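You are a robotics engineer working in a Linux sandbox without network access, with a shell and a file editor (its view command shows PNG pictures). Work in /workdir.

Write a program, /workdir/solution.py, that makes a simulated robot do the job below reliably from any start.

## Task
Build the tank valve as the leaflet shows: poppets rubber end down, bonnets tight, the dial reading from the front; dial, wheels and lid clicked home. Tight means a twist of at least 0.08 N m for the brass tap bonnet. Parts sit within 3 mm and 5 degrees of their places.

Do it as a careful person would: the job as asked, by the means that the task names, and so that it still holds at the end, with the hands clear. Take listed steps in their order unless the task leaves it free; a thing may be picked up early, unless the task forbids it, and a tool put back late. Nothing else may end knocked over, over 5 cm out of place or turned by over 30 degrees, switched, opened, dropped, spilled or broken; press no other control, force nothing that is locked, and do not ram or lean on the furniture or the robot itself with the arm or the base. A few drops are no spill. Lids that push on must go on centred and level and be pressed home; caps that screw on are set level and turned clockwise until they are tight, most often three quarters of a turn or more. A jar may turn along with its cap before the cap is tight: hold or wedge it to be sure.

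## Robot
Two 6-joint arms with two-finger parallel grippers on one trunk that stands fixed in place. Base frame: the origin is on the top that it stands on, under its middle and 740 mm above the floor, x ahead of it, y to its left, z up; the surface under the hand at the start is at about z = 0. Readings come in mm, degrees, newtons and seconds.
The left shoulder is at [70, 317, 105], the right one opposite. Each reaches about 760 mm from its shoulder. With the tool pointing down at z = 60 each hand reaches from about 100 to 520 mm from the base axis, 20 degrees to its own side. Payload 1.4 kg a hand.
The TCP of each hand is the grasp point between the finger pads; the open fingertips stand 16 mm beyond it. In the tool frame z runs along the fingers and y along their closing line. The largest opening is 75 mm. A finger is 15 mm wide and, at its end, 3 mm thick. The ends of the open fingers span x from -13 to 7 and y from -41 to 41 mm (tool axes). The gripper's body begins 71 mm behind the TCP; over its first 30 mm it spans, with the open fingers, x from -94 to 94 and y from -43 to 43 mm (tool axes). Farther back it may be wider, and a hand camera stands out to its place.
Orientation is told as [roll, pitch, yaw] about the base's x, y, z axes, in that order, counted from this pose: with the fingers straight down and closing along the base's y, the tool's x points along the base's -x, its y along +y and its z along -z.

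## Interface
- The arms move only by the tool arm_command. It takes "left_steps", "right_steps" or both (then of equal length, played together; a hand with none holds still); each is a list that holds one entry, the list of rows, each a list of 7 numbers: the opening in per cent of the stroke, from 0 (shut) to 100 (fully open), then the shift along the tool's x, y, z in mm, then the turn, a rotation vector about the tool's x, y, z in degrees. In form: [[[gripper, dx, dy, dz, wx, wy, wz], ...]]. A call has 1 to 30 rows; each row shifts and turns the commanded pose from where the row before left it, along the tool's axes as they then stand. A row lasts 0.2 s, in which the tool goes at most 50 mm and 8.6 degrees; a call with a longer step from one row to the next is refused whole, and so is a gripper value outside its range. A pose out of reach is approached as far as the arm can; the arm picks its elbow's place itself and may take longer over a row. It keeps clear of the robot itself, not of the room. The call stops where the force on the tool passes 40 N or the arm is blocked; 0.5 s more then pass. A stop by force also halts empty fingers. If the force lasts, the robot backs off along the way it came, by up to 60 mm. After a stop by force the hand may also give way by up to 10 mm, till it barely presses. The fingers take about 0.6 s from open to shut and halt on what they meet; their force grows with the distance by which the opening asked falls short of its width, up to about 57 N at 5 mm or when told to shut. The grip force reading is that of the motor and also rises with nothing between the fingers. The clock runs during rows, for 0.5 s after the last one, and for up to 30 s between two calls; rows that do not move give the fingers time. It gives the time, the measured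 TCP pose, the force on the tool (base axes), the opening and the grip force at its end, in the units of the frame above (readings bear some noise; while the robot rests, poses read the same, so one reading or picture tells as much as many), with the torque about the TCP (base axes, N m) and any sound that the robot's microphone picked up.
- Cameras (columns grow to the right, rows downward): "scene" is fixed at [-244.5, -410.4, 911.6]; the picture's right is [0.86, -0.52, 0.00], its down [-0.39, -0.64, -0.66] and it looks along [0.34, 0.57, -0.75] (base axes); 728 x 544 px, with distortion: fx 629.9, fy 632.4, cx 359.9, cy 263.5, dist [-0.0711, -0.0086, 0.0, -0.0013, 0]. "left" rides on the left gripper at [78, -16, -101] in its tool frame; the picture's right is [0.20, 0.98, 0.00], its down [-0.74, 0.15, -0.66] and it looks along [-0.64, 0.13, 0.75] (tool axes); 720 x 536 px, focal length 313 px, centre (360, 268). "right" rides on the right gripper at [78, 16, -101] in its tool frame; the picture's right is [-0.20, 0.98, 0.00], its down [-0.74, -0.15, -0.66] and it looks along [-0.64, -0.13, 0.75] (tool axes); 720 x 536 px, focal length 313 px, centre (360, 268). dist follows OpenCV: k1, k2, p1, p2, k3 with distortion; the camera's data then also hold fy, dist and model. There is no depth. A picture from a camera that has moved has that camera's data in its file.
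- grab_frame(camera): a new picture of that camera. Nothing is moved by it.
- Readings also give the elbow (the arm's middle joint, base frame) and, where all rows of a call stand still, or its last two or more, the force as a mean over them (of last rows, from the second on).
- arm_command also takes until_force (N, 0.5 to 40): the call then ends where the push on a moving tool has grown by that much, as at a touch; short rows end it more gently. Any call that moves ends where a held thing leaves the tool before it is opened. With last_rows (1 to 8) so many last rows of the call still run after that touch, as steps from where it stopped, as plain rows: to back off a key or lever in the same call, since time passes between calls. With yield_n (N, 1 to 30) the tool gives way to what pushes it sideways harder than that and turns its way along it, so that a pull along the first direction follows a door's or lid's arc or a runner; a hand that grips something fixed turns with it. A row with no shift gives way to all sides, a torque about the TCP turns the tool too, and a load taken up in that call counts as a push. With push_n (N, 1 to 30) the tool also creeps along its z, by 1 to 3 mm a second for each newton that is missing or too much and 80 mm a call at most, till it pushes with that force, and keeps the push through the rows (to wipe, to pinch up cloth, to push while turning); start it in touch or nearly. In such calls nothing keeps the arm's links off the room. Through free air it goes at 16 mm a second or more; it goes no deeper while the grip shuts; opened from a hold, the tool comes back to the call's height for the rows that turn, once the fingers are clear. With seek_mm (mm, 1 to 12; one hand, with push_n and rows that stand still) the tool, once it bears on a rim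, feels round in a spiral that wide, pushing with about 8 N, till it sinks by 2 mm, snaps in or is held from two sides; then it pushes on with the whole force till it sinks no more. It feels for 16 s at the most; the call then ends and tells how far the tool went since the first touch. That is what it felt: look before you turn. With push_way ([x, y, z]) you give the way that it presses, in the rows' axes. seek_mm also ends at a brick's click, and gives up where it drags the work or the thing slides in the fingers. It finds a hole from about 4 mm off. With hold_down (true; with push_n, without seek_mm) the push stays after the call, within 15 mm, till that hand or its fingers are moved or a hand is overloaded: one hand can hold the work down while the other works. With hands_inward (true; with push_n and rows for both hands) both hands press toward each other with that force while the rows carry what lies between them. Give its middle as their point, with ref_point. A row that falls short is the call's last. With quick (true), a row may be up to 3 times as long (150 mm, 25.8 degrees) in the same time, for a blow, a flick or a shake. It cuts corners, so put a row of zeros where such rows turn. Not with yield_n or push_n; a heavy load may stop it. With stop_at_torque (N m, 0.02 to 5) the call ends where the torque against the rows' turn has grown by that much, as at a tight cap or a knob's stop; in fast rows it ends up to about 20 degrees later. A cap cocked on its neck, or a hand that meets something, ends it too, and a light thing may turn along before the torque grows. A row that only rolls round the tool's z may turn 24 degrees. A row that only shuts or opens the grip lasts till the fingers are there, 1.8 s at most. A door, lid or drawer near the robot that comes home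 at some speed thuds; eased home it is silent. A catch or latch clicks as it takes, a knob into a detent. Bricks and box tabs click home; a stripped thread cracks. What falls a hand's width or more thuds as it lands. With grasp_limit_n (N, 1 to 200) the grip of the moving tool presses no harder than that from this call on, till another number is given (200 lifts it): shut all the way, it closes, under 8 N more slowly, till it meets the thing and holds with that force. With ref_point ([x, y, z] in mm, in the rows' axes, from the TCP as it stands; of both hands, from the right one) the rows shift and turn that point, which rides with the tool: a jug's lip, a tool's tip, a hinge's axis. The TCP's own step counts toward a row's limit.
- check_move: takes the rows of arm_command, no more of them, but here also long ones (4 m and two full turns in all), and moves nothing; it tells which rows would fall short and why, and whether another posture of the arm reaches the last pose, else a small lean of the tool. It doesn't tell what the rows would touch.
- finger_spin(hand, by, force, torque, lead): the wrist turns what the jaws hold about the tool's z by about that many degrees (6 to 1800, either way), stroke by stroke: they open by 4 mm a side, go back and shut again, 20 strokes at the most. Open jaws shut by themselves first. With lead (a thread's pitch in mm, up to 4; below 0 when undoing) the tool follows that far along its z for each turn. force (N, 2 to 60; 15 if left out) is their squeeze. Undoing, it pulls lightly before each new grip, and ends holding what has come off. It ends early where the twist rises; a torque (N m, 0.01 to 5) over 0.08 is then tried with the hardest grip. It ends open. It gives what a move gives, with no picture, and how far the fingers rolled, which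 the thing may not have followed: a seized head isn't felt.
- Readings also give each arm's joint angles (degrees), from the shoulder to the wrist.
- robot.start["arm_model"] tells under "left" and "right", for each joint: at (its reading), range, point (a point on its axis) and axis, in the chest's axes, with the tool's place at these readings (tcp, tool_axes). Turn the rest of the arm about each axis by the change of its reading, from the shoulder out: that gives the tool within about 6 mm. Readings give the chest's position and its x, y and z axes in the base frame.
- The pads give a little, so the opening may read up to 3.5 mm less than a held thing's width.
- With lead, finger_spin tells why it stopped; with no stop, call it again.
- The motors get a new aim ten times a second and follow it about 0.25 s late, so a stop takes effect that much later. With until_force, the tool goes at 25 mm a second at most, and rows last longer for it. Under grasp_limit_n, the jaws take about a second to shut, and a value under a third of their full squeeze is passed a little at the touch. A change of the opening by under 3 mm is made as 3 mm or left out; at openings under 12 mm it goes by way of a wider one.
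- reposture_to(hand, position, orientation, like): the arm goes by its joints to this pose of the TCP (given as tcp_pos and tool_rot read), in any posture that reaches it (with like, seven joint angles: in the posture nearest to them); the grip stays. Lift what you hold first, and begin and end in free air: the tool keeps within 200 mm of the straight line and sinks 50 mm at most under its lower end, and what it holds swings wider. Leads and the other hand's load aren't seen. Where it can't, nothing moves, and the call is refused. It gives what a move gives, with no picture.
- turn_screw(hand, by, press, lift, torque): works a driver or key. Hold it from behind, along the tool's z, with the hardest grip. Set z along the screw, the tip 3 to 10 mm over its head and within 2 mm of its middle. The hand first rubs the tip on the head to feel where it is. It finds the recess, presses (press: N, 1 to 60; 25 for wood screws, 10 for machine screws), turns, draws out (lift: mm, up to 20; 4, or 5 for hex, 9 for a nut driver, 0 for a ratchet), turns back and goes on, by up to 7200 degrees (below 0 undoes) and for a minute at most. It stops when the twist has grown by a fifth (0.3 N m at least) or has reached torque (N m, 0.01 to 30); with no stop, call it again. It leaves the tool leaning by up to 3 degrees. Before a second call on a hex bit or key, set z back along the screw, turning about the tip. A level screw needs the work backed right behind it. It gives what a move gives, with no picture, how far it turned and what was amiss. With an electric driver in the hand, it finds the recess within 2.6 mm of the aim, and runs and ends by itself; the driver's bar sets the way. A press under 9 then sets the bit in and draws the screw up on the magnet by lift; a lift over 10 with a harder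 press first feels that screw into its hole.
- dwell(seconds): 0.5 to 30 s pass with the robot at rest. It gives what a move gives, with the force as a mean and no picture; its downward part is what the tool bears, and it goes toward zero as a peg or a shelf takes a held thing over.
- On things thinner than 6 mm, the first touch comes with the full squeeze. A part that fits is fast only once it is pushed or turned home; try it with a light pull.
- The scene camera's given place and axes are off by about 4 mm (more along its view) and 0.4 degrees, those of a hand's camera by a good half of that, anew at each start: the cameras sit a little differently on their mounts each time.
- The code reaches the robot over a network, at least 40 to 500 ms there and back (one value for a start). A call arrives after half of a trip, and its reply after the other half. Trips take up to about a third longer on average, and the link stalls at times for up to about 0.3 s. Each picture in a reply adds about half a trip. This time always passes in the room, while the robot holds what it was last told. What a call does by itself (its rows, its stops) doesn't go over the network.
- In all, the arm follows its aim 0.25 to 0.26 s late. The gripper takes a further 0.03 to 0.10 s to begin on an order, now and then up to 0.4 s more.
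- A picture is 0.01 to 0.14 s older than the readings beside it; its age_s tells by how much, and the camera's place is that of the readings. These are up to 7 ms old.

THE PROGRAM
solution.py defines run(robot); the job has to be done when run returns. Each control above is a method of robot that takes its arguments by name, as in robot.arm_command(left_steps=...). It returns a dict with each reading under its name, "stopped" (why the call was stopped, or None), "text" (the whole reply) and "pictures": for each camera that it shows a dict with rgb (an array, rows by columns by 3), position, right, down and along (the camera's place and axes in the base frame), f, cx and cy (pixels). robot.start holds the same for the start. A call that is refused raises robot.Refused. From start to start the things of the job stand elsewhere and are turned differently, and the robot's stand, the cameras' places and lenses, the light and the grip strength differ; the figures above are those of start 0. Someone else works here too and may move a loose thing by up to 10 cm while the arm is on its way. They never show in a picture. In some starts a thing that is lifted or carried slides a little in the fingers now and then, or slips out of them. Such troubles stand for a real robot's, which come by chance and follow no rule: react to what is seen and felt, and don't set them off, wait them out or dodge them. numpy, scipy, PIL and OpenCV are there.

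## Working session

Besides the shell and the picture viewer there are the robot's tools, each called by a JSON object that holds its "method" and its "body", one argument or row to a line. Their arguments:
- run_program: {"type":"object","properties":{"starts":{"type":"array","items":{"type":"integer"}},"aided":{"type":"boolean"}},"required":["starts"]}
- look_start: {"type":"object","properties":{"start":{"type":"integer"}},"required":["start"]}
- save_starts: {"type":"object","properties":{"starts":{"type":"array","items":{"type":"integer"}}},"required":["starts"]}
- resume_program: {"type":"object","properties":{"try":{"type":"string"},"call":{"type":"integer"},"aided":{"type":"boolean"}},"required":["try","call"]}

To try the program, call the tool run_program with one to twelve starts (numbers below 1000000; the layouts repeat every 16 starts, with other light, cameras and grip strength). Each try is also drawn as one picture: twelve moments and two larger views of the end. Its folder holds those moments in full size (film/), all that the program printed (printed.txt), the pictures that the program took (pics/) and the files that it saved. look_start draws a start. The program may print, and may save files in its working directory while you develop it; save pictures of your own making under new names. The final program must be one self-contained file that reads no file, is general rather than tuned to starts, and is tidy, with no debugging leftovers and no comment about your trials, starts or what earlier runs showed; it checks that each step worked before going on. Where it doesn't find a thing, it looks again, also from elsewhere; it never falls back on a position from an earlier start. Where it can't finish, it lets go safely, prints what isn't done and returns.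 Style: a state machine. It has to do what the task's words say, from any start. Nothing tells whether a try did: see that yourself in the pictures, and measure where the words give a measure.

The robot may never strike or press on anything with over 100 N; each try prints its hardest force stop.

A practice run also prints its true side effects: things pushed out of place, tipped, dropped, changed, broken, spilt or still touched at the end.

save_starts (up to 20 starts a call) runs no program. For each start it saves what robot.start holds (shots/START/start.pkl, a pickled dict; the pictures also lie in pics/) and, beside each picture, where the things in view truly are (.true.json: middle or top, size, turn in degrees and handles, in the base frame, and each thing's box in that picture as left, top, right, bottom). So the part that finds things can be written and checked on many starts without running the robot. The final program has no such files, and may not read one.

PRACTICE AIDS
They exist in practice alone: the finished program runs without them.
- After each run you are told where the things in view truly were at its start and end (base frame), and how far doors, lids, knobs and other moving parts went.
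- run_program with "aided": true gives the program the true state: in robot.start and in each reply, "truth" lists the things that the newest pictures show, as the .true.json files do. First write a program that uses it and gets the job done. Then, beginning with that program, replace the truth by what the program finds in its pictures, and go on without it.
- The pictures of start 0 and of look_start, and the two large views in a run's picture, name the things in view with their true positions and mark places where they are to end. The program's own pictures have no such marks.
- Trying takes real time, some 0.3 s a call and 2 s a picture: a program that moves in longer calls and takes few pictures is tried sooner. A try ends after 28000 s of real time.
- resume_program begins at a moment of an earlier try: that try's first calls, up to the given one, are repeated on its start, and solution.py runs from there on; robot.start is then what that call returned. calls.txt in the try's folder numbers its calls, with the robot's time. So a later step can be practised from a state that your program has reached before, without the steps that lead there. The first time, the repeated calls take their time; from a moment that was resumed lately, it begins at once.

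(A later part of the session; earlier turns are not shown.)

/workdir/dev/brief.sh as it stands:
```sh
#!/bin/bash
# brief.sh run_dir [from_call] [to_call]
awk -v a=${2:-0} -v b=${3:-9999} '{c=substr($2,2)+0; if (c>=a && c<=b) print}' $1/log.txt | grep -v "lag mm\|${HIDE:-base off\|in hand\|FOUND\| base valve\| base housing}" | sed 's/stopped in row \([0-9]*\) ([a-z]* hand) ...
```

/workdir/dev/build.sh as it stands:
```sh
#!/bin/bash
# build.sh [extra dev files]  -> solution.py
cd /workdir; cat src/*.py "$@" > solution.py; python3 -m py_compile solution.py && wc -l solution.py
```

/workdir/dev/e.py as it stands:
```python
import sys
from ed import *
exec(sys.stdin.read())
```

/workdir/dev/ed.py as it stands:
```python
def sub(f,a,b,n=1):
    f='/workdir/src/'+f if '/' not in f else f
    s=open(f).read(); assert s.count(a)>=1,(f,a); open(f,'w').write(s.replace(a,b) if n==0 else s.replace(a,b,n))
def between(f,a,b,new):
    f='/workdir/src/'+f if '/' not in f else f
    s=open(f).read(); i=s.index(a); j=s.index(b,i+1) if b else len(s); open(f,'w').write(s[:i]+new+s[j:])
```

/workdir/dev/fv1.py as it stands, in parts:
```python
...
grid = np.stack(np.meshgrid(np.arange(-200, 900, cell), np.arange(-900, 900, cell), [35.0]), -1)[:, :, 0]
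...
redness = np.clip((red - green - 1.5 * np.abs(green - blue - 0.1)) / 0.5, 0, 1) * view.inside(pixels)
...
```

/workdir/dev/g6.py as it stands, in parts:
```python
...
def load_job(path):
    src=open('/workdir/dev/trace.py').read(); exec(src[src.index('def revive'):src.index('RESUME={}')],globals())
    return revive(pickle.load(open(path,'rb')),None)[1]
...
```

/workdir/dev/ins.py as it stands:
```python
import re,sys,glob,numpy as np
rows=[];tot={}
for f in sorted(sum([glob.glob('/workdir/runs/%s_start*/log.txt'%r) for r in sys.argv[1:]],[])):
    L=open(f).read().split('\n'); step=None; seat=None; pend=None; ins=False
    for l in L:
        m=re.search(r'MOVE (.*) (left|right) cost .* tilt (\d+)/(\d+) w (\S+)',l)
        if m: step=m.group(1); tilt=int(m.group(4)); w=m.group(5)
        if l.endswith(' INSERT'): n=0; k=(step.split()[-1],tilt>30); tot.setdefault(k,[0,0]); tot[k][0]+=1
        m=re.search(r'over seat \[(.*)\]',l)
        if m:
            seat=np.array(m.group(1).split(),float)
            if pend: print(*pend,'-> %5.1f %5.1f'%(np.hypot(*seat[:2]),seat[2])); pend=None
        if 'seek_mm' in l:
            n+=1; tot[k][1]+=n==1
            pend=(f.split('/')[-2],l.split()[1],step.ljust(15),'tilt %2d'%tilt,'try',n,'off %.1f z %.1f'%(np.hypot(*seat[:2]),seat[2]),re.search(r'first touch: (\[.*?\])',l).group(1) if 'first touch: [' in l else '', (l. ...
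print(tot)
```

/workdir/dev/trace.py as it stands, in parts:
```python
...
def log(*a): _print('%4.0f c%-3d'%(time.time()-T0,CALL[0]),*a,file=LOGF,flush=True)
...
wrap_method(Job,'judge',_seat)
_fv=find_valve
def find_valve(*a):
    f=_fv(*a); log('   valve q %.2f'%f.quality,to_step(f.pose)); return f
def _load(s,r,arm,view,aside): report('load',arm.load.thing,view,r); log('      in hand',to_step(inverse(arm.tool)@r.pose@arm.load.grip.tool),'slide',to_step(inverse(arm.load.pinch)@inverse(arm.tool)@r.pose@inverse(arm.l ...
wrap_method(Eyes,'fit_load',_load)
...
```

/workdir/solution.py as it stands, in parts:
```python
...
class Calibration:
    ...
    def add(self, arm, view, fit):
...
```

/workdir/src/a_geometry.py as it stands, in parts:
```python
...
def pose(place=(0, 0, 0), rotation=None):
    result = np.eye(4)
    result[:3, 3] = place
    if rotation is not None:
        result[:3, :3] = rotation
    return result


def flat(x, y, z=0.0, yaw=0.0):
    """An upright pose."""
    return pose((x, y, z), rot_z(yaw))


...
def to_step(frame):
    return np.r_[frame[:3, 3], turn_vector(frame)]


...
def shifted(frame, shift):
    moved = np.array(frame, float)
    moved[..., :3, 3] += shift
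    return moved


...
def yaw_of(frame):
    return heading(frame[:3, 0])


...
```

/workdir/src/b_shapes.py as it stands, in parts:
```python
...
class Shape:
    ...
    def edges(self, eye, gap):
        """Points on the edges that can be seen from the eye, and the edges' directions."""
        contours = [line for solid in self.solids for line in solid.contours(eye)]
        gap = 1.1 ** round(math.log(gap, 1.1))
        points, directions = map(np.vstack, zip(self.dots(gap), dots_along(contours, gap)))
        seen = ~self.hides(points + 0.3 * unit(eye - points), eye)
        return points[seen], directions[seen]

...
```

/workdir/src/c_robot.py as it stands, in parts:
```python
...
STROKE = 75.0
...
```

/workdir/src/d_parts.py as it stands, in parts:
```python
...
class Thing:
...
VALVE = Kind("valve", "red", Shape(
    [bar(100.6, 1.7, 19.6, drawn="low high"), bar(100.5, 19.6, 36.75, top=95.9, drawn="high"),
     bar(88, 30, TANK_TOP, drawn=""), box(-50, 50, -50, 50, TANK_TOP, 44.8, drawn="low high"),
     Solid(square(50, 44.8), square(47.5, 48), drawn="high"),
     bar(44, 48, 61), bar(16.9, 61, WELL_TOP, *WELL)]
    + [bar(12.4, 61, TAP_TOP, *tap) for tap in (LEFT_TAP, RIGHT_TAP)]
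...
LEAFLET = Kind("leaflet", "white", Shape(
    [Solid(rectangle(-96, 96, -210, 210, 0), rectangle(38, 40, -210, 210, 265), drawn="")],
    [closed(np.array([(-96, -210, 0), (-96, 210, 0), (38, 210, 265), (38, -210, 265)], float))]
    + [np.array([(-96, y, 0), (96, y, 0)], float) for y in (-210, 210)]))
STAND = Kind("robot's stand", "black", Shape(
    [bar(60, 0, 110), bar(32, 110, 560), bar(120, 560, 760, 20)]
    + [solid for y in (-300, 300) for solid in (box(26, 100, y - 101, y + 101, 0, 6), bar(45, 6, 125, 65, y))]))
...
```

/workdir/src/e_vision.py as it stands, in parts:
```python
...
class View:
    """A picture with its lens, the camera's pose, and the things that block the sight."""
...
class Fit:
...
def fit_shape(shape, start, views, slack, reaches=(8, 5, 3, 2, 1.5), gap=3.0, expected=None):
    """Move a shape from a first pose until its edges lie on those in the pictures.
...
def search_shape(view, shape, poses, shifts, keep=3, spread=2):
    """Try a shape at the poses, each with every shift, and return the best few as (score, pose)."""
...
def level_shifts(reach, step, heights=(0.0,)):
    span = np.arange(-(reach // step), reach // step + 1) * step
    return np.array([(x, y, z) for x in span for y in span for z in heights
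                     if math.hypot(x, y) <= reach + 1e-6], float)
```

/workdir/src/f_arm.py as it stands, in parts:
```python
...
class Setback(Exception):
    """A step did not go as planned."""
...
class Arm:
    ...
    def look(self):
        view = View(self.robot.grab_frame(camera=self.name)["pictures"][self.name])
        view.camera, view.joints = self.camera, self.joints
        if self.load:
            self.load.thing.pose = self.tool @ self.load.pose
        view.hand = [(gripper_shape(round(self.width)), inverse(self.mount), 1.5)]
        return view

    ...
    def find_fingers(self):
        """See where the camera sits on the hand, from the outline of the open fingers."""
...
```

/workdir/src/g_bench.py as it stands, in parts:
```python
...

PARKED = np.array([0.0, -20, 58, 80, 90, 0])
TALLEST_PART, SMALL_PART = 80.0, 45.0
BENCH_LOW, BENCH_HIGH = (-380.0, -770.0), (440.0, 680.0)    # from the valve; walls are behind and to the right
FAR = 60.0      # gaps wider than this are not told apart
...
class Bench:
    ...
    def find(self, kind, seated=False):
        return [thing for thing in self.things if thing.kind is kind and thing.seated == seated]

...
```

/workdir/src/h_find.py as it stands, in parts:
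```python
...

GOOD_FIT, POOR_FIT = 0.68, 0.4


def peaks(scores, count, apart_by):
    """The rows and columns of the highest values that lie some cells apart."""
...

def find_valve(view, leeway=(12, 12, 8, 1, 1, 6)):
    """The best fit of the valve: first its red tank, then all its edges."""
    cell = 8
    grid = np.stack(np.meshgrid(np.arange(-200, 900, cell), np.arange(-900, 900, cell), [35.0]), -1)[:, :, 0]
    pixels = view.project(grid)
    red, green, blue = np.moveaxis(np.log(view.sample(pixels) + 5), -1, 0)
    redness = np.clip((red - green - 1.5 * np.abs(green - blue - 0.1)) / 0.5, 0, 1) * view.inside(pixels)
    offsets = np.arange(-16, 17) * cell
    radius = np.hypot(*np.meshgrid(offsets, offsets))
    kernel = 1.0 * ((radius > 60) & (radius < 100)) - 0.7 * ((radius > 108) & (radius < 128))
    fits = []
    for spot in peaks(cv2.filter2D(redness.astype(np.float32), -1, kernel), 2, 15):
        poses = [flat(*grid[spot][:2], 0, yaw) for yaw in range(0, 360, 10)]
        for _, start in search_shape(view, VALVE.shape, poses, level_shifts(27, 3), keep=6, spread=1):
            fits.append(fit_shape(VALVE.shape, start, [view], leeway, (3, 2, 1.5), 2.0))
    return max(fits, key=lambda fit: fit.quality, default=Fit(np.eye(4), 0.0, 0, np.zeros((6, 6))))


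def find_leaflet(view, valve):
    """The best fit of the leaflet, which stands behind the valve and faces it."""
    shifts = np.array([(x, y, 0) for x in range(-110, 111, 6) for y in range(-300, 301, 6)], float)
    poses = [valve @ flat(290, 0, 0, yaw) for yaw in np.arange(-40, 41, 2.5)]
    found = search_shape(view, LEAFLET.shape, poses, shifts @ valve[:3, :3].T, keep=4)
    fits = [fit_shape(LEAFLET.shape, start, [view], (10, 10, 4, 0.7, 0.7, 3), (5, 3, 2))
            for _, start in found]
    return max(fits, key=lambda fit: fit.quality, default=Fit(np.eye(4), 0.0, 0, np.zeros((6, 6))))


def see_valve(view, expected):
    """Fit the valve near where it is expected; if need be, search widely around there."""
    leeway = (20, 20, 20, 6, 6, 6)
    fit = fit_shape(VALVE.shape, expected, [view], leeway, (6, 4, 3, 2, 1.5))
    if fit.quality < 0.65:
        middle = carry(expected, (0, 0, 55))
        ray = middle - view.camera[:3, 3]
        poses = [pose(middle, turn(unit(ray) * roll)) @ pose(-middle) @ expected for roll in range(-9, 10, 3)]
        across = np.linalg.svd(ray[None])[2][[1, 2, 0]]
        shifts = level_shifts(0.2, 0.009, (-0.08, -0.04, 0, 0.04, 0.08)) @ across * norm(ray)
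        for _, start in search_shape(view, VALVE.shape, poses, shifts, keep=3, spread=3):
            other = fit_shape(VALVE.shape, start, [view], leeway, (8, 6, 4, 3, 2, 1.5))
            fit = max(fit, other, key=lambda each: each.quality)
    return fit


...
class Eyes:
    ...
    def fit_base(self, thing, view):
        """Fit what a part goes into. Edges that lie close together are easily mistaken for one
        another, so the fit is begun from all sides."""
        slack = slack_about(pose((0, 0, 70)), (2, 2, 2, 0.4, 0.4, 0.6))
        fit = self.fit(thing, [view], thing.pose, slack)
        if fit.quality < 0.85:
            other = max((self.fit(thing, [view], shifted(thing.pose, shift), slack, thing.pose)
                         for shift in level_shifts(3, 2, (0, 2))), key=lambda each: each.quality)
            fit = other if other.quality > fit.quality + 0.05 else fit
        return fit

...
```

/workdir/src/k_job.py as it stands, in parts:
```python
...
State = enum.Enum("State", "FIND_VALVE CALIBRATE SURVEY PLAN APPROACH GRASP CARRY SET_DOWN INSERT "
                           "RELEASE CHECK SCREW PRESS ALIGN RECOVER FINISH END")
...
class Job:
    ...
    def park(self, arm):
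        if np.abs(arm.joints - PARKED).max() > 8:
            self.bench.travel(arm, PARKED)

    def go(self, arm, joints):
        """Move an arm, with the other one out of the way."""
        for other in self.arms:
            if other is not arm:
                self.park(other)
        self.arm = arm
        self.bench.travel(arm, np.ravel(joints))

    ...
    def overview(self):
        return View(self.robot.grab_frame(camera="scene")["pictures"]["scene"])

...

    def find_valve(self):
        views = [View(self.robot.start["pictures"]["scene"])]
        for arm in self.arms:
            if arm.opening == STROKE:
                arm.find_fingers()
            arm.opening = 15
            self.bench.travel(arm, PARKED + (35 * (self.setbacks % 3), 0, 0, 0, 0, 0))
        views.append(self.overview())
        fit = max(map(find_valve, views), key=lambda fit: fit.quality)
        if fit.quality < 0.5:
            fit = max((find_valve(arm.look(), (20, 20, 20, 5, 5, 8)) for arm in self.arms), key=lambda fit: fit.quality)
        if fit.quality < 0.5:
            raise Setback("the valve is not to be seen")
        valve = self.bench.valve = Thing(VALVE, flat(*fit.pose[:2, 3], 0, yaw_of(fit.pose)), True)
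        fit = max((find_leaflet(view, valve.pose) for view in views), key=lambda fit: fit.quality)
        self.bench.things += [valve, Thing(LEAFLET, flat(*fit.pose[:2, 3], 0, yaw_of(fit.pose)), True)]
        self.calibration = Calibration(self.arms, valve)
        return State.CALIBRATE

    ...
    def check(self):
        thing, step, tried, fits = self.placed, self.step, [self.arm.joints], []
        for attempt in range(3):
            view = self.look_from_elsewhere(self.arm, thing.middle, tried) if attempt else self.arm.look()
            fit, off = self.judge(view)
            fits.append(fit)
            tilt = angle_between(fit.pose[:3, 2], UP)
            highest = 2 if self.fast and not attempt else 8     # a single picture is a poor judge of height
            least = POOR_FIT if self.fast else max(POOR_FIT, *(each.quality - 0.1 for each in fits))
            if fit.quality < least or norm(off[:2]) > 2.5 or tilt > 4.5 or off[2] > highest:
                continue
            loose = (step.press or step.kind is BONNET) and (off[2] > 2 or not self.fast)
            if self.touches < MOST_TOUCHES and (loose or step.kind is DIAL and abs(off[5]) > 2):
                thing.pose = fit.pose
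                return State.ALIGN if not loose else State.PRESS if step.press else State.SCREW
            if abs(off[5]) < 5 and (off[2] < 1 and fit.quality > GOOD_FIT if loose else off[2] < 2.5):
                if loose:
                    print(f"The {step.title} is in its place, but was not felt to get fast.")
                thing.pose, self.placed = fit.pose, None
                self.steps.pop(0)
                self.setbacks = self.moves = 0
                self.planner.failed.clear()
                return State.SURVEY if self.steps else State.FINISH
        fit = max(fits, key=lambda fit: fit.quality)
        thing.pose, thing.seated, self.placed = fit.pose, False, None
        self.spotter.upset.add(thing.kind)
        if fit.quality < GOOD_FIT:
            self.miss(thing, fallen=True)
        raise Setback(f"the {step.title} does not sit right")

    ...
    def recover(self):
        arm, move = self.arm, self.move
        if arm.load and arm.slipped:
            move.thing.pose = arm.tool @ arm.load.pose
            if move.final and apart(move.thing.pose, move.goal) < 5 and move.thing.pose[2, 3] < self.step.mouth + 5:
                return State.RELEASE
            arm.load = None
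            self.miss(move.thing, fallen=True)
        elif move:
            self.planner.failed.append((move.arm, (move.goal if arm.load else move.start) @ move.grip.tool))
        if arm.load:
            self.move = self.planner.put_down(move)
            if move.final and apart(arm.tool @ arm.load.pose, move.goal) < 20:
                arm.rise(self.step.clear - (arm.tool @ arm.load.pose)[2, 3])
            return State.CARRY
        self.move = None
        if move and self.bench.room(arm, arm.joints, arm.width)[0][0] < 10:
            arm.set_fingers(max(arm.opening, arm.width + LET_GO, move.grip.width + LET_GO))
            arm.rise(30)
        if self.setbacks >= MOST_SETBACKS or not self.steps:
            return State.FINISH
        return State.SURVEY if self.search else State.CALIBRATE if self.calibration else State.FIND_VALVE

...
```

View /workdir/v/a.png

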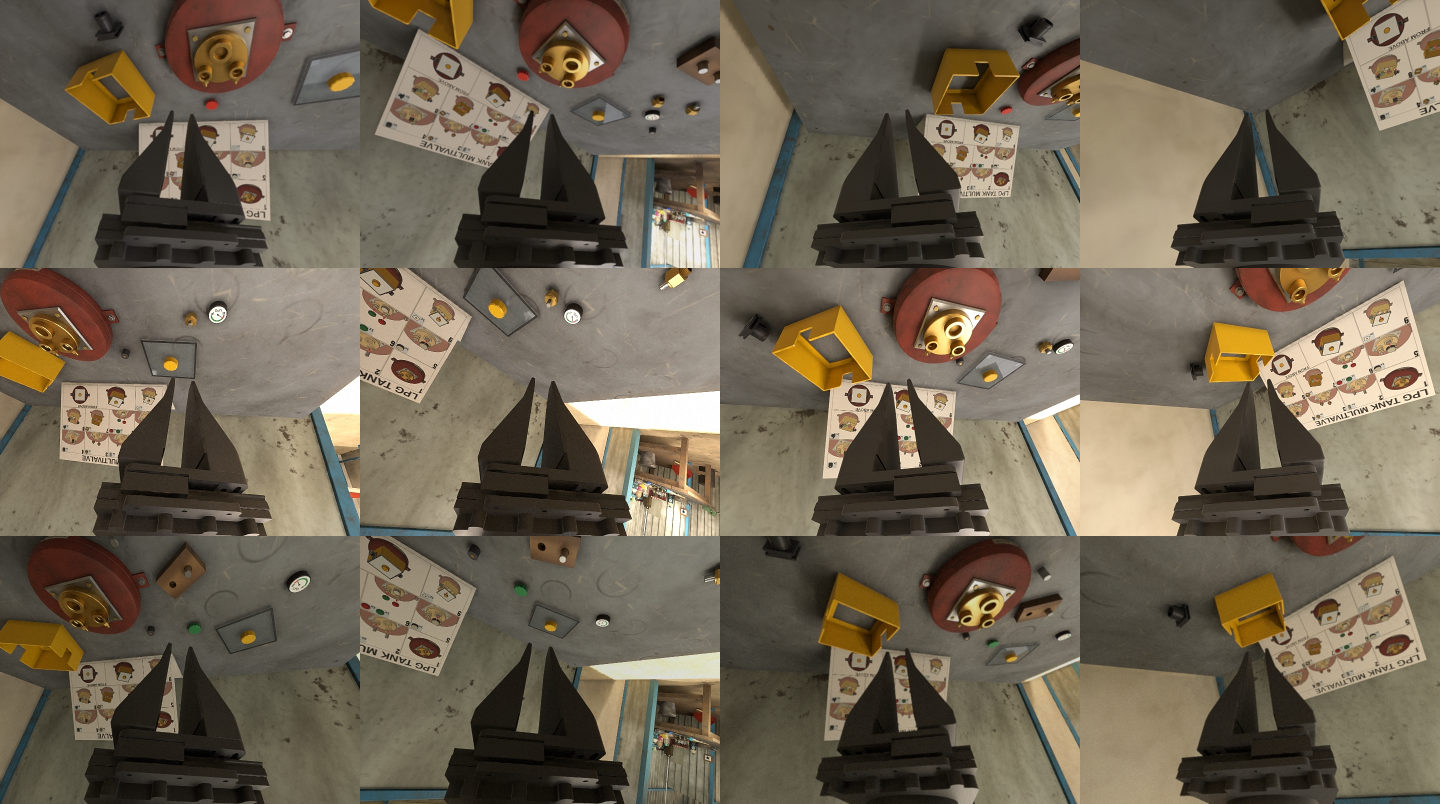

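```bash
cd /workdir; python3 dev/e.py <<'E'
sub('h_find.py','''def find_valve(view, leeway=(12, 12, 8, 1, 1, 6)):
    """The best fit of the valve: first its red tank, then all its edges."""
''','''def best_fit(fits):
    return max(fits, key=lambda fit: fit.quality, default=NO_FIT)


def valve_guesses(view, shifts, keep, spread):
    """Likely poses of the valve: by its red tank first, then by its edges at some shifts from there."""
''')
between('h_find.py','''    fits = []
    for spot in peaks''','''def find_leaflet''','''    for spot in peaks(cv2.filter2D(redness.astype(np.float32), -1, kernel), 2, 15):
        poses = [flat(*grid[spot][:2], 0, yaw) for yaw in range(0, 360, 10)]
        yield from (start for _, start in search_shape(view, VALVE.shape, poses, shifts, keep, spread))


def valve_in_scene(view):
    return best_fit(fit_shape(VALVE.shape, start, [view], (12, 12, 8, 1, 1, 6), (3, 2, 1.5), 2.0)
                    for start in valve_guesses(view, level_shifts(27, 3), 6, 1))


def valve_from_hand(view):
    """Find the valve with a camera that is still some degrees off. A corner of it is not enough."""
    fits = (see_valve(view, start) for start in valve_guesses(view, level_shifts(48, 4, range(-40, 41, 10)), 4, 2))
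    return best_fit(fit for fit in fits if fit.points > 400 and fit.quality > 0.72)


''')
between('h_find.py','''    fits = [fit_shape(LEAFLET.shape''','''def see_valve''','''    return best_fit(fit_shape(LEAFLET.shape, start, [view], (10, 10, 4, 0.7, 0.7, 3), (5, 3, 2)) for _, start in found)


''')
sub('h_find.py','''            other = fit_shape(VALVE.shape, start, [view], leeway, (8, 6, 4, 3, 2, 1.5))
            fit = max(fit, other, key=lambda each: each.quality)
''','''            fit = best_fit([fit, fit_shape(VALVE.shape, start, [view], leeway, (8, 6, 4, 3, 2, 1.5))])
''')
sub('h_find.py','''            other = max((self.fit(thing, [view], shifted(thing.pose, shift), slack, thing.pose)
                         for shift in level_shifts(3, 2, (0, 2))), key=lambda each: each.quality)
''','''            other = best_fit(self.fit(thing, [view], shifted(thing.pose, shift), slack, thing.pose)
                             for shift in level_shifts(3, 2, (0, 2)))
''')
sub('h_find.py','''GOOD_FIT, POOR_FIT = 0.68, 0.4
''','''GOOD_FIT, POOR_FIT = 0.68, 0.4
NO_FIT = Fit(np.eye(4), 0.0, 0, np.zeros((6, 6)))
''')
sub('g_bench.py','''PARKED = np.array([0.0, -20, 58, 80, 90, 0])
''','''PARKED = np.array([0.0, -20, 58, 80, 90, 0])
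LOOKOUT = np.array([25.0, -15, 90, 85, 90, 0])      # high over the bench, with the camera turned down to it
''')
between('k_job.py','''    def find_valve(self):''','''        self.bench.things += [valve''','''    def find_valve(self):
        self.bench.things, self.bench.valve = self.bench.find(STAND, seated=True), None
        for arm in self.arms:
            if arm.opening == STROKE:
                arm.find_fingers()
            arm.opening = 15
            self.park(arm)
        views = [View(self.robot.start["pictures"]["scene"]), self.overview()]
        fit = NO_FIT if self.setbacks else best_fit(map(valve_in_scene, views))
        for arm in self.arms:
            if fit.quality < 0.6:
                self.go(arm, LOOKOUT + ((0, 35, -35)[self.setbacks % 3], 0, 0, 0, 0, 0))
                fit = valve_from_hand(arm.look())
        if fit.quality < 0.6:
            raise Setback("the valve is not to be seen")
        valve = self.bench.valve = Thing(VALVE, flat(*fit.pose[:2, 3], 0, yaw_of(fit.pose)), True)
        fit = best_fit(find_leaflet(view, valve.pose) for view in views)
''')
sub('k_job.py','''        fit = max(fits, key=lambda fit: fit.quality)
''','''        fit = best_fit(fits)
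''')
sub('k_job.py','''State.CALIBRATE if self.calibration else State.FIND_VALVE''','''State.CALIBRATE if self.first_views else State.FIND_VALVE''')
sub('/workdir/dev/trace.py','''_fv=find_valve
def find_valve(*a):
    f=_fv(*a); log('   valve q %.2f'%f.quality,to_step(f.pose)); return f
''','''_fv=valve_in_scene
def valve_in_scene(*a):
    f=_fv(*a); log('   valve q %.2f'%f.quality,to_step(f.pose)); return f
_fh=valve_from_hand
def valve_from_hand(*a):
    f=_fh(*a); log('   valve from hand q %.2f'%f.quality,f.points,to_step(f.pose)); return f
''')
E
grep -n "key=lambda.*quality" src/*.py; awk 'length>120' src/*.py; sed -n '/def find_valve/,/def take_in/p' src/k_job.py
cat > dev/x_blind.py <<'E'


# ---- dev only: the scene camera does not find the valve ----
valve_in_scene=lambda view: NO_FIT
E
dev/build.sh dev/trace.py dev/x_blind.py
```

```text
src/h_find.py:20:    return max(fits, key=lambda fit: fit.quality, default=NO_FIT)
    def find_valve(self):
        self.bench.things, self.bench.valve = self.bench.find(STAND, seated=True), None
        for arm in self.arms:
            if arm.opening == STROKE:
                arm.find_fingers()
            arm.opening = 15
            self.park(arm)
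        views = [View(self.robot.start["pictures"]["scene"]), self.overview()]
        fit = NO_FIT if self.setbacks else best_fit(map(valve_in_scene, views))
        for arm in self.arms:
            if fit.quality < 0.6:
                self.go(arm, LOOKOUT + ((0, 35, -35)[self.setbacks % 3], 0, 0, 0, 0, 0))
                fit = valve_from_hand(arm.look())
        if fit.quality < 0.6:
            raise Setback("the valve is not to be seen")
        valve = self.bench.valve = Thing(VALVE, flat(*fit.pose[:2, 3], 0, yaw_of(fit.pose)), True)
        fit = best_fit(find_leaflet(view, valve.pose) for view in views)
        self.bench.things += [valve, Thing(LEAFLET, flat(*fit.pose[:2, 3], 0, yaw_of(fit.pose)), True)]
        self.calibration = Calibration(self.arms, valve)
        return State.CALIBRATE

    def calibrate(self):
        valve = self.bench.valve
        for arm in self.arms:
            tried = [joints for joints, *_ in arm.sightings]
            while len(arm.sightings) < 7:
                if len(tried) > len(arm.sightings) + 4:
                    raise Setback(f"the {arm.name} hand's camera does not see the valve")
                view = self.look_from_elsewhere(arm, carry(valve.pose, (0, 0, 55)), tried,
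                                                45 if len(arm.sightings) < 3 else 20)
                fit = see_valve(view, valve.pose)
                if fit.quality > 0.58:
                    self.calibration.add(arm, view, fit)
                    self.first_views.append((arm, view))
                view.maps.clear()
        self.search = Search(self.bench, valve.middle, [(480, 1.0)])
        for arm, view in self.first_views:
            view.camera = arm.frames(view.joints)[-1][0] @ arm.mount
        self.first_views.sort(key=lambda each: each[1].camera[2, 3])
        while self.first_views:
            self.take_in(self.first_views.pop()[1])
        self.take_in(self.overview())
        return State.SURVEY

    def take_in(self, view):
2799 solution.py
```

{"method": "run_program", "body": {
  "starts": [179,182,186,189]
}}

```text
start 179: the program ran to its end; ended at 1086 s after 482 calls; force stops 0; side effects: none; picture: runs/037_start179/film.png
truly, at the start (base frame, mm): tap poppet middle [174.0, 80.0, 24.0], turned -76.0 degrees; tap poppet middle [192.0, -69.0, 14.0], turned 35.0 degrees; yellow valve housing middle [425.0, -323.0, 38.0], turned -149.0 degrees; vent hose stub middle [406.0, -459.0, 19.0], turned 43.0 degrees; vent hose stub middle [125.0, -496.0, 19.0], turned -94.0 degrees; brass tap bonnet middle [328.0, 185.0, 16.0], turned -104.0 degrees; red hand wheel middle [129.0, -86.0, 8.0], turned -86.0 degrees; brass tap bonnet middle [173.0, 272.0, 11.0], turned 11.0 degrees; green hand wheel middle [50.0, 98.0, 8.0], turned 27.0 degrees; level dial middle [321.0, 236.0, 8.0], turned -94.0 degrees; clear housing lid middle [446.0, 119.0, 14.0], turned 174.0 degrees; tank valve leaflet middle [653.0, -135.0, 133.0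], turned -91.0 degrees; small drilled block middle [179.0, 60.0, 11.0], turned -76.0 degrees
truly, at the end (base frame, mm): yellow valve housing middle [315.0, -100.0, 78.0], turned -90.0 degrees; vent hose stub middle [315.0, -22.0, 97.0], turned 90.0 degrees; vent hose stub middle [315.0, -177.0, 97.0], turned -90.0 degrees; brass tap bonnet middle [329.0, -73.0, 88.0], turned -60.0 degrees; red hand wheel middle [329.0, -73.0, 101.0], turned -90.0 degrees; brass tap bonnet middle [329.0, -127.0, 88.0], turned 180.0 degrees; green hand wheel middle [329.0, -127.0, 101.0], turned -30.0 degrees; level dial middle [293.0, -100.0, 82.0], turned -90.0 degrees; clear housing lid middle [315.0, -100.0, 123.0], turned 90.0 degrees
The valve is built.

start 182: the program ran to its end; ended at 1051 s after 533 calls; force stops 0; side effects: none; picture: runs/037_start182/film.png
truly, at the start (base frame, mm): tap poppet middle [168.0, -63.0, 24.0], turned -96.0 degrees; tap poppet middle [281.0, -34.0, 14.0], turned 34.0 degrees; gauge magnet rotor middle [289.0, 95.0, 10.0], turned -34.0 degrees; yellow valve housing middle [107.0, -619.0, 38.0], turned -116.0 degrees; vent hose stub middle [303.0, -653.0, 19.0], turned 57.0 degrees; vent hose stub middle [243.0, -303.0, 19.0], turned -65.0 degrees; brass tap bonnet middle [294.0, 15.0, 16.0], turned -74.0 degrees; red hand wheel middle [507.0, -83.0, 8.0], turned -110.0 degrees; brass tap bonnet middle [266.0, 176.0, 11.0], turned 154.0 degrees; green hand wheel middle [203.0, 80.0, 8.0], turned 170.0 degrees; level dial middle [402.0, 35.0, 8.0], turned -96.0 degrees; clear housing lid middle [556.0, 137.0, 14.0], turned -109.0 degrees; tank valve leaflet middle [537.0, -414.0, 133.0], turned -98.0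 degrees; small drilled block middle [166.0, -82.0, 11.0], turned -96.0 degrees
truly, at the end (base frame, mm): yellow valve housing middle [315.0, -200.0, 78.0], turned -90.0 degrees; vent hose stub middle [316.0, -123.0, 97.0], turned 90.0 degrees; vent hose stub middle [316.0, -278.0, 97.0], turned -90.0 degrees; brass tap bonnet middle [329.0, -173.0, 88.0], turned -142.0 degrees; red hand wheel middle [329.0, -173.0, 101.0], turned -60.0 degrees; brass tap bonnet middle [329.0, -227.0, 88.0], turned -60.0 degrees; green hand wheel middle [329.0, -227.0, 101.0], turned 60.0 degrees; level dial middle [293.0, -200.0, 82.0], turned -91.0 degrees; clear housing lid middle [315.0, -200.0, 123.0], turned -90.0 degrees
The valve is built.

start 186: the program ran to its end; ended at 1413 s after 765 calls; force stops 0; side effects: none; picture: runs/037_start186/film.png
truly, at the start (base frame, mm): tap poppet middle [372.0, -285.0, 24.0], turned -28.0 degrees; tap poppet middle [408.0, -304.0, 24.0], turned -28.0 degrees; gauge magnet rotor middle [254.0, -361.0, 10.0], turned -95.0 degrees; yellow valve housing middle [753.0, 14.0, 38.0], turned -171.0 degrees; vent hose stub middle [615.0, -125.0, 19.0], turned -141.0 degrees; vent hose stub middle [750.0, -116.0, 19.0], turned -120.0 degrees; brass tap bonnet middle [221.0, -121.0, 16.0], turned -10.0 degrees; red hand wheel middle [318.0, -23.0, 8.0], turned 99.0 degrees; brass tap bonnet middle [121.0, -170.0, 11.0], turned -95.0 degrees; green hand wheel middle [313.0, -101.0, 8.0], turned 142.0 degrees; level dial middle [109.0, -92.0, 8.0], turned -1.0 degrees; clear housing lid middle [221.0, 137.0, 14.0], turned 46.0 degrees; small drilled block middle [390.0, -294.0, 11.0], turned -28.0 degrees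; tank valve leaflet middle [595.0, 227.0, 133.0], turned -4.0 degrees
truly, at the end (base frame, mm): yellow valve housing middle [500.0, -85.0, 78.0], turned 0.0 degrees; vent hose stub middle [422.0, -85.0, 97.0], turned -180.0 degrees; vent hose stub middle [577.0, -85.0, 97.0], turned 0.0 degrees; brass tap bonnet middle [473.0, -71.0, 88.0], turned 29.0 degrees; red hand wheel middle [473.0, -71.0, 101.0], turned 60.0 degrees; brass tap bonnet middle [527.0, -71.0, 88.0], turned -90.0 degrees; green hand wheel middle [527.0, -71.0, 101.0], turned -90.0 degrees; level dial middle [500.0, -107.0, 82.0], turned 0.0 degrees; clear housing lid middle [500.0, -85.0, 123.0], turned 0.0 degrees; small drilled block middle [390.0, -294.0, 11.0], turned -28.0 degrees
Setback: the fingers did not get down to the bonnet
The valve is built.

start 189: the program ran to its end; ended at 1187 s after 585 calls; force stops 0; side effects: none; picture: runs/037_start189/film.png
truly, at the start (base frame, mm): tap poppet middle [343.0, 198.0, 24.0], turned -76.0 degrees; tap poppet middle [195.0, 52.0, 14.0], turned -32.0 degrees; gauge magnet rotor middle [97.0, 68.0, 10.0], turned -91.0 degrees; yellow valve housing middle [275.0, -241.0, 38.0], turned -123.0 degrees; vent hose stub middle [414.0, -225.0, 19.0], turned -68.0 degrees; vent hose stub middle [465.0, -409.0, 19.0], turned -30.0 degrees; brass tap bonnet middle [180.0, 197.0, 16.0], turned -120.0 degrees; red hand wheel middle [460.0, -96.0, 8.0], turned -166.0 degrees; brass tap bonnet middle [160.0, 357.0, 11.0], turned 24.0 degrees; green hand wheel middle [461.0, 48.0, 8.0], turned -164.0 degrees; level dial middle [219.0, 416.0, 8.0], turned 135.0 degrees; clear housing lid middle [481.0, 376.0,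 14.0], turned 107.0 degrees; small drilled block middle [348.0, 179.0, 11.0], turned -76.0 degrees; tank valve leaflet middle [617.0, -28.0, 133.0], turned -92.0 degrees
truly, at the end (base frame, mm): yellow valve housing middle [315.0, 0.0, 78.0], turned -90.0 degrees; vent hose stub middle [315.0, -78.0, 97.0], turned -90.0 degrees; vent hose stub middle [315.0, 78.0, 97.0], turned 90.0 degrees; red hand wheel middle [329.0, 27.0, 101.0], turned -150.0 degrees; green hand wheel middle [329.0, -27.0, 101.0], turned -179.0 degrees; level dial middle [293.0, 0.0, 82.0], turned -91.0 degrees; clear housing lid middle [315.0, 0.0, 123.0], turned -90.0 degrees; small drilled block middle [348.0, 179.0, 11.0], turned -76.0 degrees
Setback: the fingers did not get down to the bonnet
Setback: the right bonnet does not go in
The valve is built.
```

```bash
cd /workdir; cp -r src bak/src_037; grep -h "valve from hand" runs/037*/log.txt; grep -l BUG runs/037*/log.txt; grep -n "PRINT" runs/037_start189/log.txt; c=$(grep "does not go in" runs/037_start189/log.txt | awk '{print $2}' | tr -d c); grep " MOVE right bonnet" runs/037_start189/log.txt | cut -c1-170; W=200 dev/brief.sh runs/037_start189 $((c-58)) $((c+3)) | grep -v " load "
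```

```text
  18 c10     valve from hand q 0.90 582 [292.8 -85.3 -16.8   3.3   0.4  -5.2]
  16 c10     valve from hand q 0.90 519 [ 345.3 -198.    10.1   -1.1   -0.5    3.6]
  18 c10     valve from hand q 0.90 533 [ 490.1 -100.4    8.9   -1.2    1.4   89. ]
  16 c11     valve from hand q 0.88 758 [329.9 -13.2  12.4  -1.5  -3.   -0.5]
459: 303 c218 PRINT Setback: the fingers did not get down to the bonnet
651: 385 c280 PRINT Setback: the right bonnet does not go in
1405: 767 c585 PRINT The valve is built.
 297 c209 MOVE right bonnet left cost 104.7 from [161.7 356.8  10.9] tilt 30/30 w 32 bite 3 RELAY [180.  196.2  10.9] tilt 90>90
 304 c220 MOVE right bonnet left cost 70.2 from [162.2 357.6  11.2] tilt 38/52 w 25 bite 1 final
 397 c289 MOVE right bonnet right cost 3.9 from [ 389.3 -151.2   16.2] tilt 15/15 w 22 bite 4.0 final
c222 dwe l 0 {'seconds': 0.5} t492 tcp [160.0, 364.3, 64.0] F [0.9, 0.3, -1.1] w 47.0
c223 confirm bonnet True at [161.9 357. 11.6] tilt 90 yaw -165 doubt 1.0 scores [0.68, 0.68, 0.68, 0.36]
c223 GRASP
c224 arm l 2 t493 tcp [158.4, 362.6, 43.8] F [-0.7, -0.6, 0.1] w 47.0
c225 arm l 6 u12 t495 tcp [157.4, 365.4, 18.4] F [-0.5, -0.1, -0.4] w 47.0
c226 arm l 1 t496 tcp [158.1, 364.1, 18.3] F [0.5, 0.6, -1.0] w 47.0
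c227 arm l 3 {'grasp_limit_n': 57.0} t497 tcp [158.3, 363.7, 18.3] F [-0.8, -0.2, -0.5] w 24.1
c228 arm l 5 t499 tcp [159.4, 363.2, 61.1] F [-0.9, -0.2, -0.7] w 24.1
c229 CARRY
c230 arm l 24 t506 tcp [280.2, 323.1, 93.6] F [-1.0, 0.9, -1.2] w 24.1
c231 arm l 23 t511 tcp [312.7, -37.0, 144.8] F [0.0, 1.4, -1.4] w 24.1
c232 dwe l 0 {'seconds': 0.5} t512 tcp [312.7, -37.0, 144.9] F [0.4, 0.7, -0.7] w 24.1
c232 INSERT
c233 over seat [ 1.6 1.8 112.1 0.1 0.5 0.1]
c234 arm l 4 u10 t515 tcp [310.9, -38.0, 127.0] F [0.6, -1.1, 0.3] w 24.1
c235 over seat [ 0.4 0.8 94.3 0.2 0.7 -0.3]
c236 arm l 1 t517 tcp [310.2, -38.5, 123.6] F [0.7, -0.1, 0.1] w 24.1
c237 arm l 3 u7 t518 tcp [312.2, -38.8, 122.0] F [-0.3, -0.7, 4.9] w 24.1
c238 over seat [ 2.5 -0.4 90.2 -0.5 -1.8 0.5]
c239 over seat [ 2.4 -0.3 90.1 -0.5 -1.6 0.6]
c240 arm l 4 t522 tcp [311.2, -38.9, 128.4] F [-0.2, 0.2, -0.4] w 24.1
c241 over seat [ 0.4 -0.7 95.4 -0.1 -0.6 0.4]
c242 arm l 1 u10 t524 tcp [310.2, -38.6, 127.1] F [0.6, -1.6, -0.1] w 24.1
c243 over seat [-1.6 -0.6 93.8 0.1 0.2 -0.2]
c244 arm l 1 t526 tcp [311.0, -37.3, 125.7] F [-0.6, 0.8, -0.5] w 24.1
c245 arm l 1 t527 tcp [312.4, -38.2, 124.8] F [-1.4, 2.0, -0.8] w 24.1
c246 arm l 1 t528 tcp [312.4, -38.2, 125.0] F [0.2, -0.9, 0.1] w 24.1
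c247 arm l 1 t529 tcp [311.2, -38.5, 125.3] F [-0.3, -2.2, -1.0] w 24.1
c248 arm l 1 t530 tcp [312.1, -37.5, 125.0] F [0.0, 0.4, -0.9] w 24.1
c249 arm l 4 u7 t531 tcp [313.1, -38.4, 122.3] F [0.1, -0.1, 3.0] w 24.1
c250 over seat [ 2. -0.6 90. -0.7 -0.7 -0. ]
c251 over seat [ 1.9 -0.6 89.9 -0.7 -0.7 -0. ]
c252 arm l 4 t535 tcp [313.2, -37.7, 131.9] F [0.6, 0.6, -0.7] w 24.1
c253 over seat [ 1.5 -0.5 99. -0.6 -0.6 0.3]
c254 arm l 2 u10 t538 tcp [311.0, -37.7, 127.4] F [0.2, 1.9, 0.2] w 24.1
c255 over seat [-0.6 0.5 94.5 0.1 0.3 -0. ]
c256 arm l 1 t540 tcp [310.9, -37.6, 123.7] F [0.3, -0.5, 0.6] w 24.1
c257 arm l 1 t541 tcp [311.8, -38.6, 126.0] F [-0.3, 0.0, -0.3] w 24.1
c258 arm l 1 t542 tcp [311.5, -37.7, 123.8] F [0.3, -1.1, -0.4] w 24.1
c259 arm l 3 u7 t543 tcp [314.8, -37.8, 122.0] F [-0.3, -0.5, 0.3] w 24.1
c260 over seat [ 3.8 -0.3 89.6 -0.4 -1.1 0.2]
c261 over seat [ 3.8 -0.3 89.6 -0.4 -1.1 0.2]
c262 arm l 4 t547 tcp [314.0, -36.5, 131.3] F [-0.1, 0.1, -1.2] w 24.1
c263 over seat [ 2.2 1.1 98.4 -0.1 -0.6 0.2]
c264 arm l 2 u10 t550 tcp [311.8, -37.5, 127.5] F [0.4, 0.0, -0.3] w 24.1
c265 over seat [ 0.9 0.8 95.1 0. -0.1 -0.1]
c266 arm l 1 t552 tcp [309.2, -37.8, 123.6] F [-0.5, 0.1, 0.1] w 24.1
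c267 arm l 1 t553 tcp [309.6, -38.4, 123.6] F [0.0, 0.6, -0.8] w 24.1
c268 arm l 4 u7 t554 tcp [311.4, -38.8, 122.0] F [-1.1, 0.3, 2.3] w 24.1
c269 over seat [ 0.7 -0.7 89.9 -0.5 -0.6 0.1]
c270 over seat [ 0.7 -0.6 89.9 -0.4 -0.6 0.1]
c271 arm l 4 t559 tcp [311.4, -38.8, 131.0] F [1.4, -1.5, -0.9] w 24.1
c272 over seat [-0.3 -1.3 97.8 -0.1 -0.2 0.1]
c273 arm l 1 u10 t561 tcp [311.5, -37.4, 126.3] F [0.2, -1.4, -1.1] w 24.1
c274 over seat [-0.5 -0.1 93.6 0.1 -0. 0. ]
c275 arm l 1 t563 tcp [312.7, -38.4, 124.2] F [-0.6, 1.2, -0.1] w 24.1
c276 arm l 4 u7 t564 tcp [313.7, -38.9, 122.0] F [-1.3, 0.9, 3.4] w 24.1
c277 over seat [ 2.5 -1.2 90. -0.3 -0.8 0.1]
c278 over seat [ 2.5 -1.2 90. -0.3 -0.8 0.1]
c279 arm l 4 t569 tcp [312.7, -38.8, 130.1] F [-0.3, -0.3, -0.5] w 24.1
c280 over seat [ 0.9 -1.6 97.2 -0.1 -0.1 -0.1]
c280 PRINT Setback: the right bonnet does not go in
c280 RECOVER
c281 arm l 2 t571 tcp [313.6, -38.2, 141.4] F [0.1, 0.0, -0.9] w 24.1
c281 CARRY
c282 arm l 21 t578 tcp [350.2, -111.7, 112.3] F [1.0, -1.8, 1.1] w 24.1
c283 arm l 20 t583 tcp [391.9, -152.6, 79.0] F [-2.5, 1.8, -0.8] w 24.1
```

```bash
cd /workdir; python3 dev/ins.py 035 037 | cut -c1-170
```

```text
035_start202 c544 red wheel       tilt 15 try 1 off 2.5 z 103.9 [-1.3, 1.9, -9.5] : it sank and bears again, or is held  ->   0.4  94.4
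035_start203 c136 left bonnet     tilt  8 try 1 off 0.8 z 87.1 [0.5, -0.2, -2.7]  ->   0.4  76.5
035_start203 c363 dial            tilt  8 try 1 off 0.5 z 79.5 [0.9, -0.7, -0.3]  ->   0.1  75.6
035_start205 c438 green wheel     tilt  8 try 1 off 1.3 z 103.0 [0.9, 1.0, -9.0]  it sank and bears again, or is held f ->   0.2  93.6
035_start206 c481 green wheel     tilt  8 try 1 off 0.4 z 102.2 [-0.1, 0.1, -1.0] : it sank and bears again, or is held  ->   0.3  93.1
035_start206 c555 right hose stub tilt  0 try 1 off 1.0 z 117.2 [1.2, -0.6, -27.9] : it sank and bears again, or is held  ->   1.3  89.3
035_start207 c106 right poppet    tilt  0 try 1 off 0.4 z 74.2 [1.2, 1.2, -1.1]  ->   1.8  62.5
035_start208 c489 green wheel     tilt  0 try 1 off 0.8 z 102.2 [0.0, 0.9, -8.2]  it sank and bears again, or is held f ->   0.8  93.7
035_start208 c558 right hose stub tilt  8 try 1 off 1.2 z 113.3 [1.0, 2.3, 2.9]  ->   1.9  79.0
035_start209 c379 green wheel     tilt 38 try 1 off 1.2 z 101.5 [-0.8, -1.1, -8.5] : it sank and bears again, or is held  ->   1.0  93.3
035_start210 c343 dial            tilt  8 try 1 off 1.0 z 80.3 [-1.7, 0.4, -4.9]  ->   0.3  75.6
035_start210 c372 red wheel       tilt 15 try 1 off 0.9 z 102.2 [0.9, -0.1, -0.1]  ->   0.6  94.1
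035_start210 c507 lid             tilt 23 try 1 off 0.5 z 113.4 [2.7, 2.4, 1.1]  ->   0.7 109.7
035_start211 c445 left hose stub  tilt 15 try 1 off 1.8 z 113.4 [0.2, 2.5, -0.6]  ->   1.7  78.6
035_start212 c447 right hose stub tilt 15 try 1 off 1.7 z 113.4 [-2.7, 1.7, -0.3]  ->   1.8  78.8
035_start213 c479 left hose stub  tilt  7 try 1 off 1.4 z 117.4 [-0.8, 4.4, -1.6]  ->   3.1 112.2
037_start182 c384 red wheel       tilt 30 try 1 off 0.7 z 103.9 [-0.8, -0.6, -8.9] : it sank and bears again, or is held  ->   0.7  94.9
037_start186 c149 left bonnet     tilt 15 try 1 off 0.7 z 90.4 [-0.2, 0.3, -2.7]  ->   0.8  77.5
037_start186 c487 rotor           tilt 15 try 1 off 0.3 z 70.1 [-1.2, 0.2, 0.5]  ->   0.7  63.1
037_start186 c572 green wheel     tilt 30 try 1 off 0.8 z 101.2 [-0.2, -0.2, -8.0] : it sank and bears again, or is held  ->   0.7  93.0
037_start189 c308 right bonnet    tilt 15 try 1 off 0.8 z 87.5 [0.8, 0.0, -1.5]  ->   0.6  76.4
{('poppet', False): [32, 1], ('bonnet', False): [16, 3], ('bonnet', True): [17, 0], ('rotor', False): [16, 1], ('dial', False): [16, 2], ('wheel', False): [31, 7], ('hous
```

```bash
cd /workdir; ls dev | tr '\n' ' '; cat > dev/x_cov.py <<'E'


# ---- dev only: which lines run ----
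import sys
HIT=set(); _run=run
def run(robot):
    M=sys.monitoring; M.use_tool_id(3,'cov'); me=_run.__code__.co_filename
    def line(code,n):
        if code.co_filename==me: HIT.add(n)
        return M.DISABLE
    M.register_callback(3,M.events.LINE,line); M.set_events(3,M.events.LINE)
    try: _run(robot)
    finally: pickle.dump(HIT,open('cov.pkl','wb'))
E
dev/build.sh dev/trace.py dev/x_cov.py; cp solution.py v/cov_solution.py
```

```text
aided.py ba0.pkl ba0.py ba1.pkl ba1.py ba2.pkl ba2.py ba3.pkl ba3.py ba4.pkl ba4.py ba5.py ba6.pkl ba6.py brief.sh build.sh c1.py c2.py c3.py c4.py cals.pkl ck1.pkl ck1.py ck2.pkl ck2.py ck3.pkl ck3.py ck4.pkl ck4.py ck5.py ck6.py d0.py d1.py d10.py d11.py d12.py d13.py d14.py d15.py d16.py d2.py d3.py d4.py d5.py d6.py d7.py d8.py d9.py dial1.py dr.py drop_exp.py e.py e1.py e2.py e3.py e4.py e5.py e6.py ed.py err1.py err2.py err3.py err4.py exp1.py f1.py f2.py f3.pkl f3.py fv1.py fv2.py fv3.py fv4.py g1.py g10.py g11.py g12.py g13.py g14.py g15.py g16.py g17.py g18.py g2.py g3.py g4.py g5.py g6.py g7.py g8.py g9.py hyp.pkl ih.py ih2.py ih3.py inject.py inject2.py ins.py job0.py k1.py kin0.py l1.py l2.py lag0.py lag1.py lag2.py lay.py layouts.pkl lib.py lk1.py lug.py mklay.py mont.py osc.py p1.py p2.pkl p2.py pv.py r1.py res.sh s1.py sb.sh se1.py se2.py se3.py self_exp.py shapefit.py show.py sl1.py sl2.py st1.py st2.py st3.py st4.py sv.py t1.py tones.pkl trace.py vis0.py vs.py w1.py x_blind.py x_core.py x_kin.py x_look.py xl.py z1.py z2.py z3.py z4.py 2808 solution.py
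```

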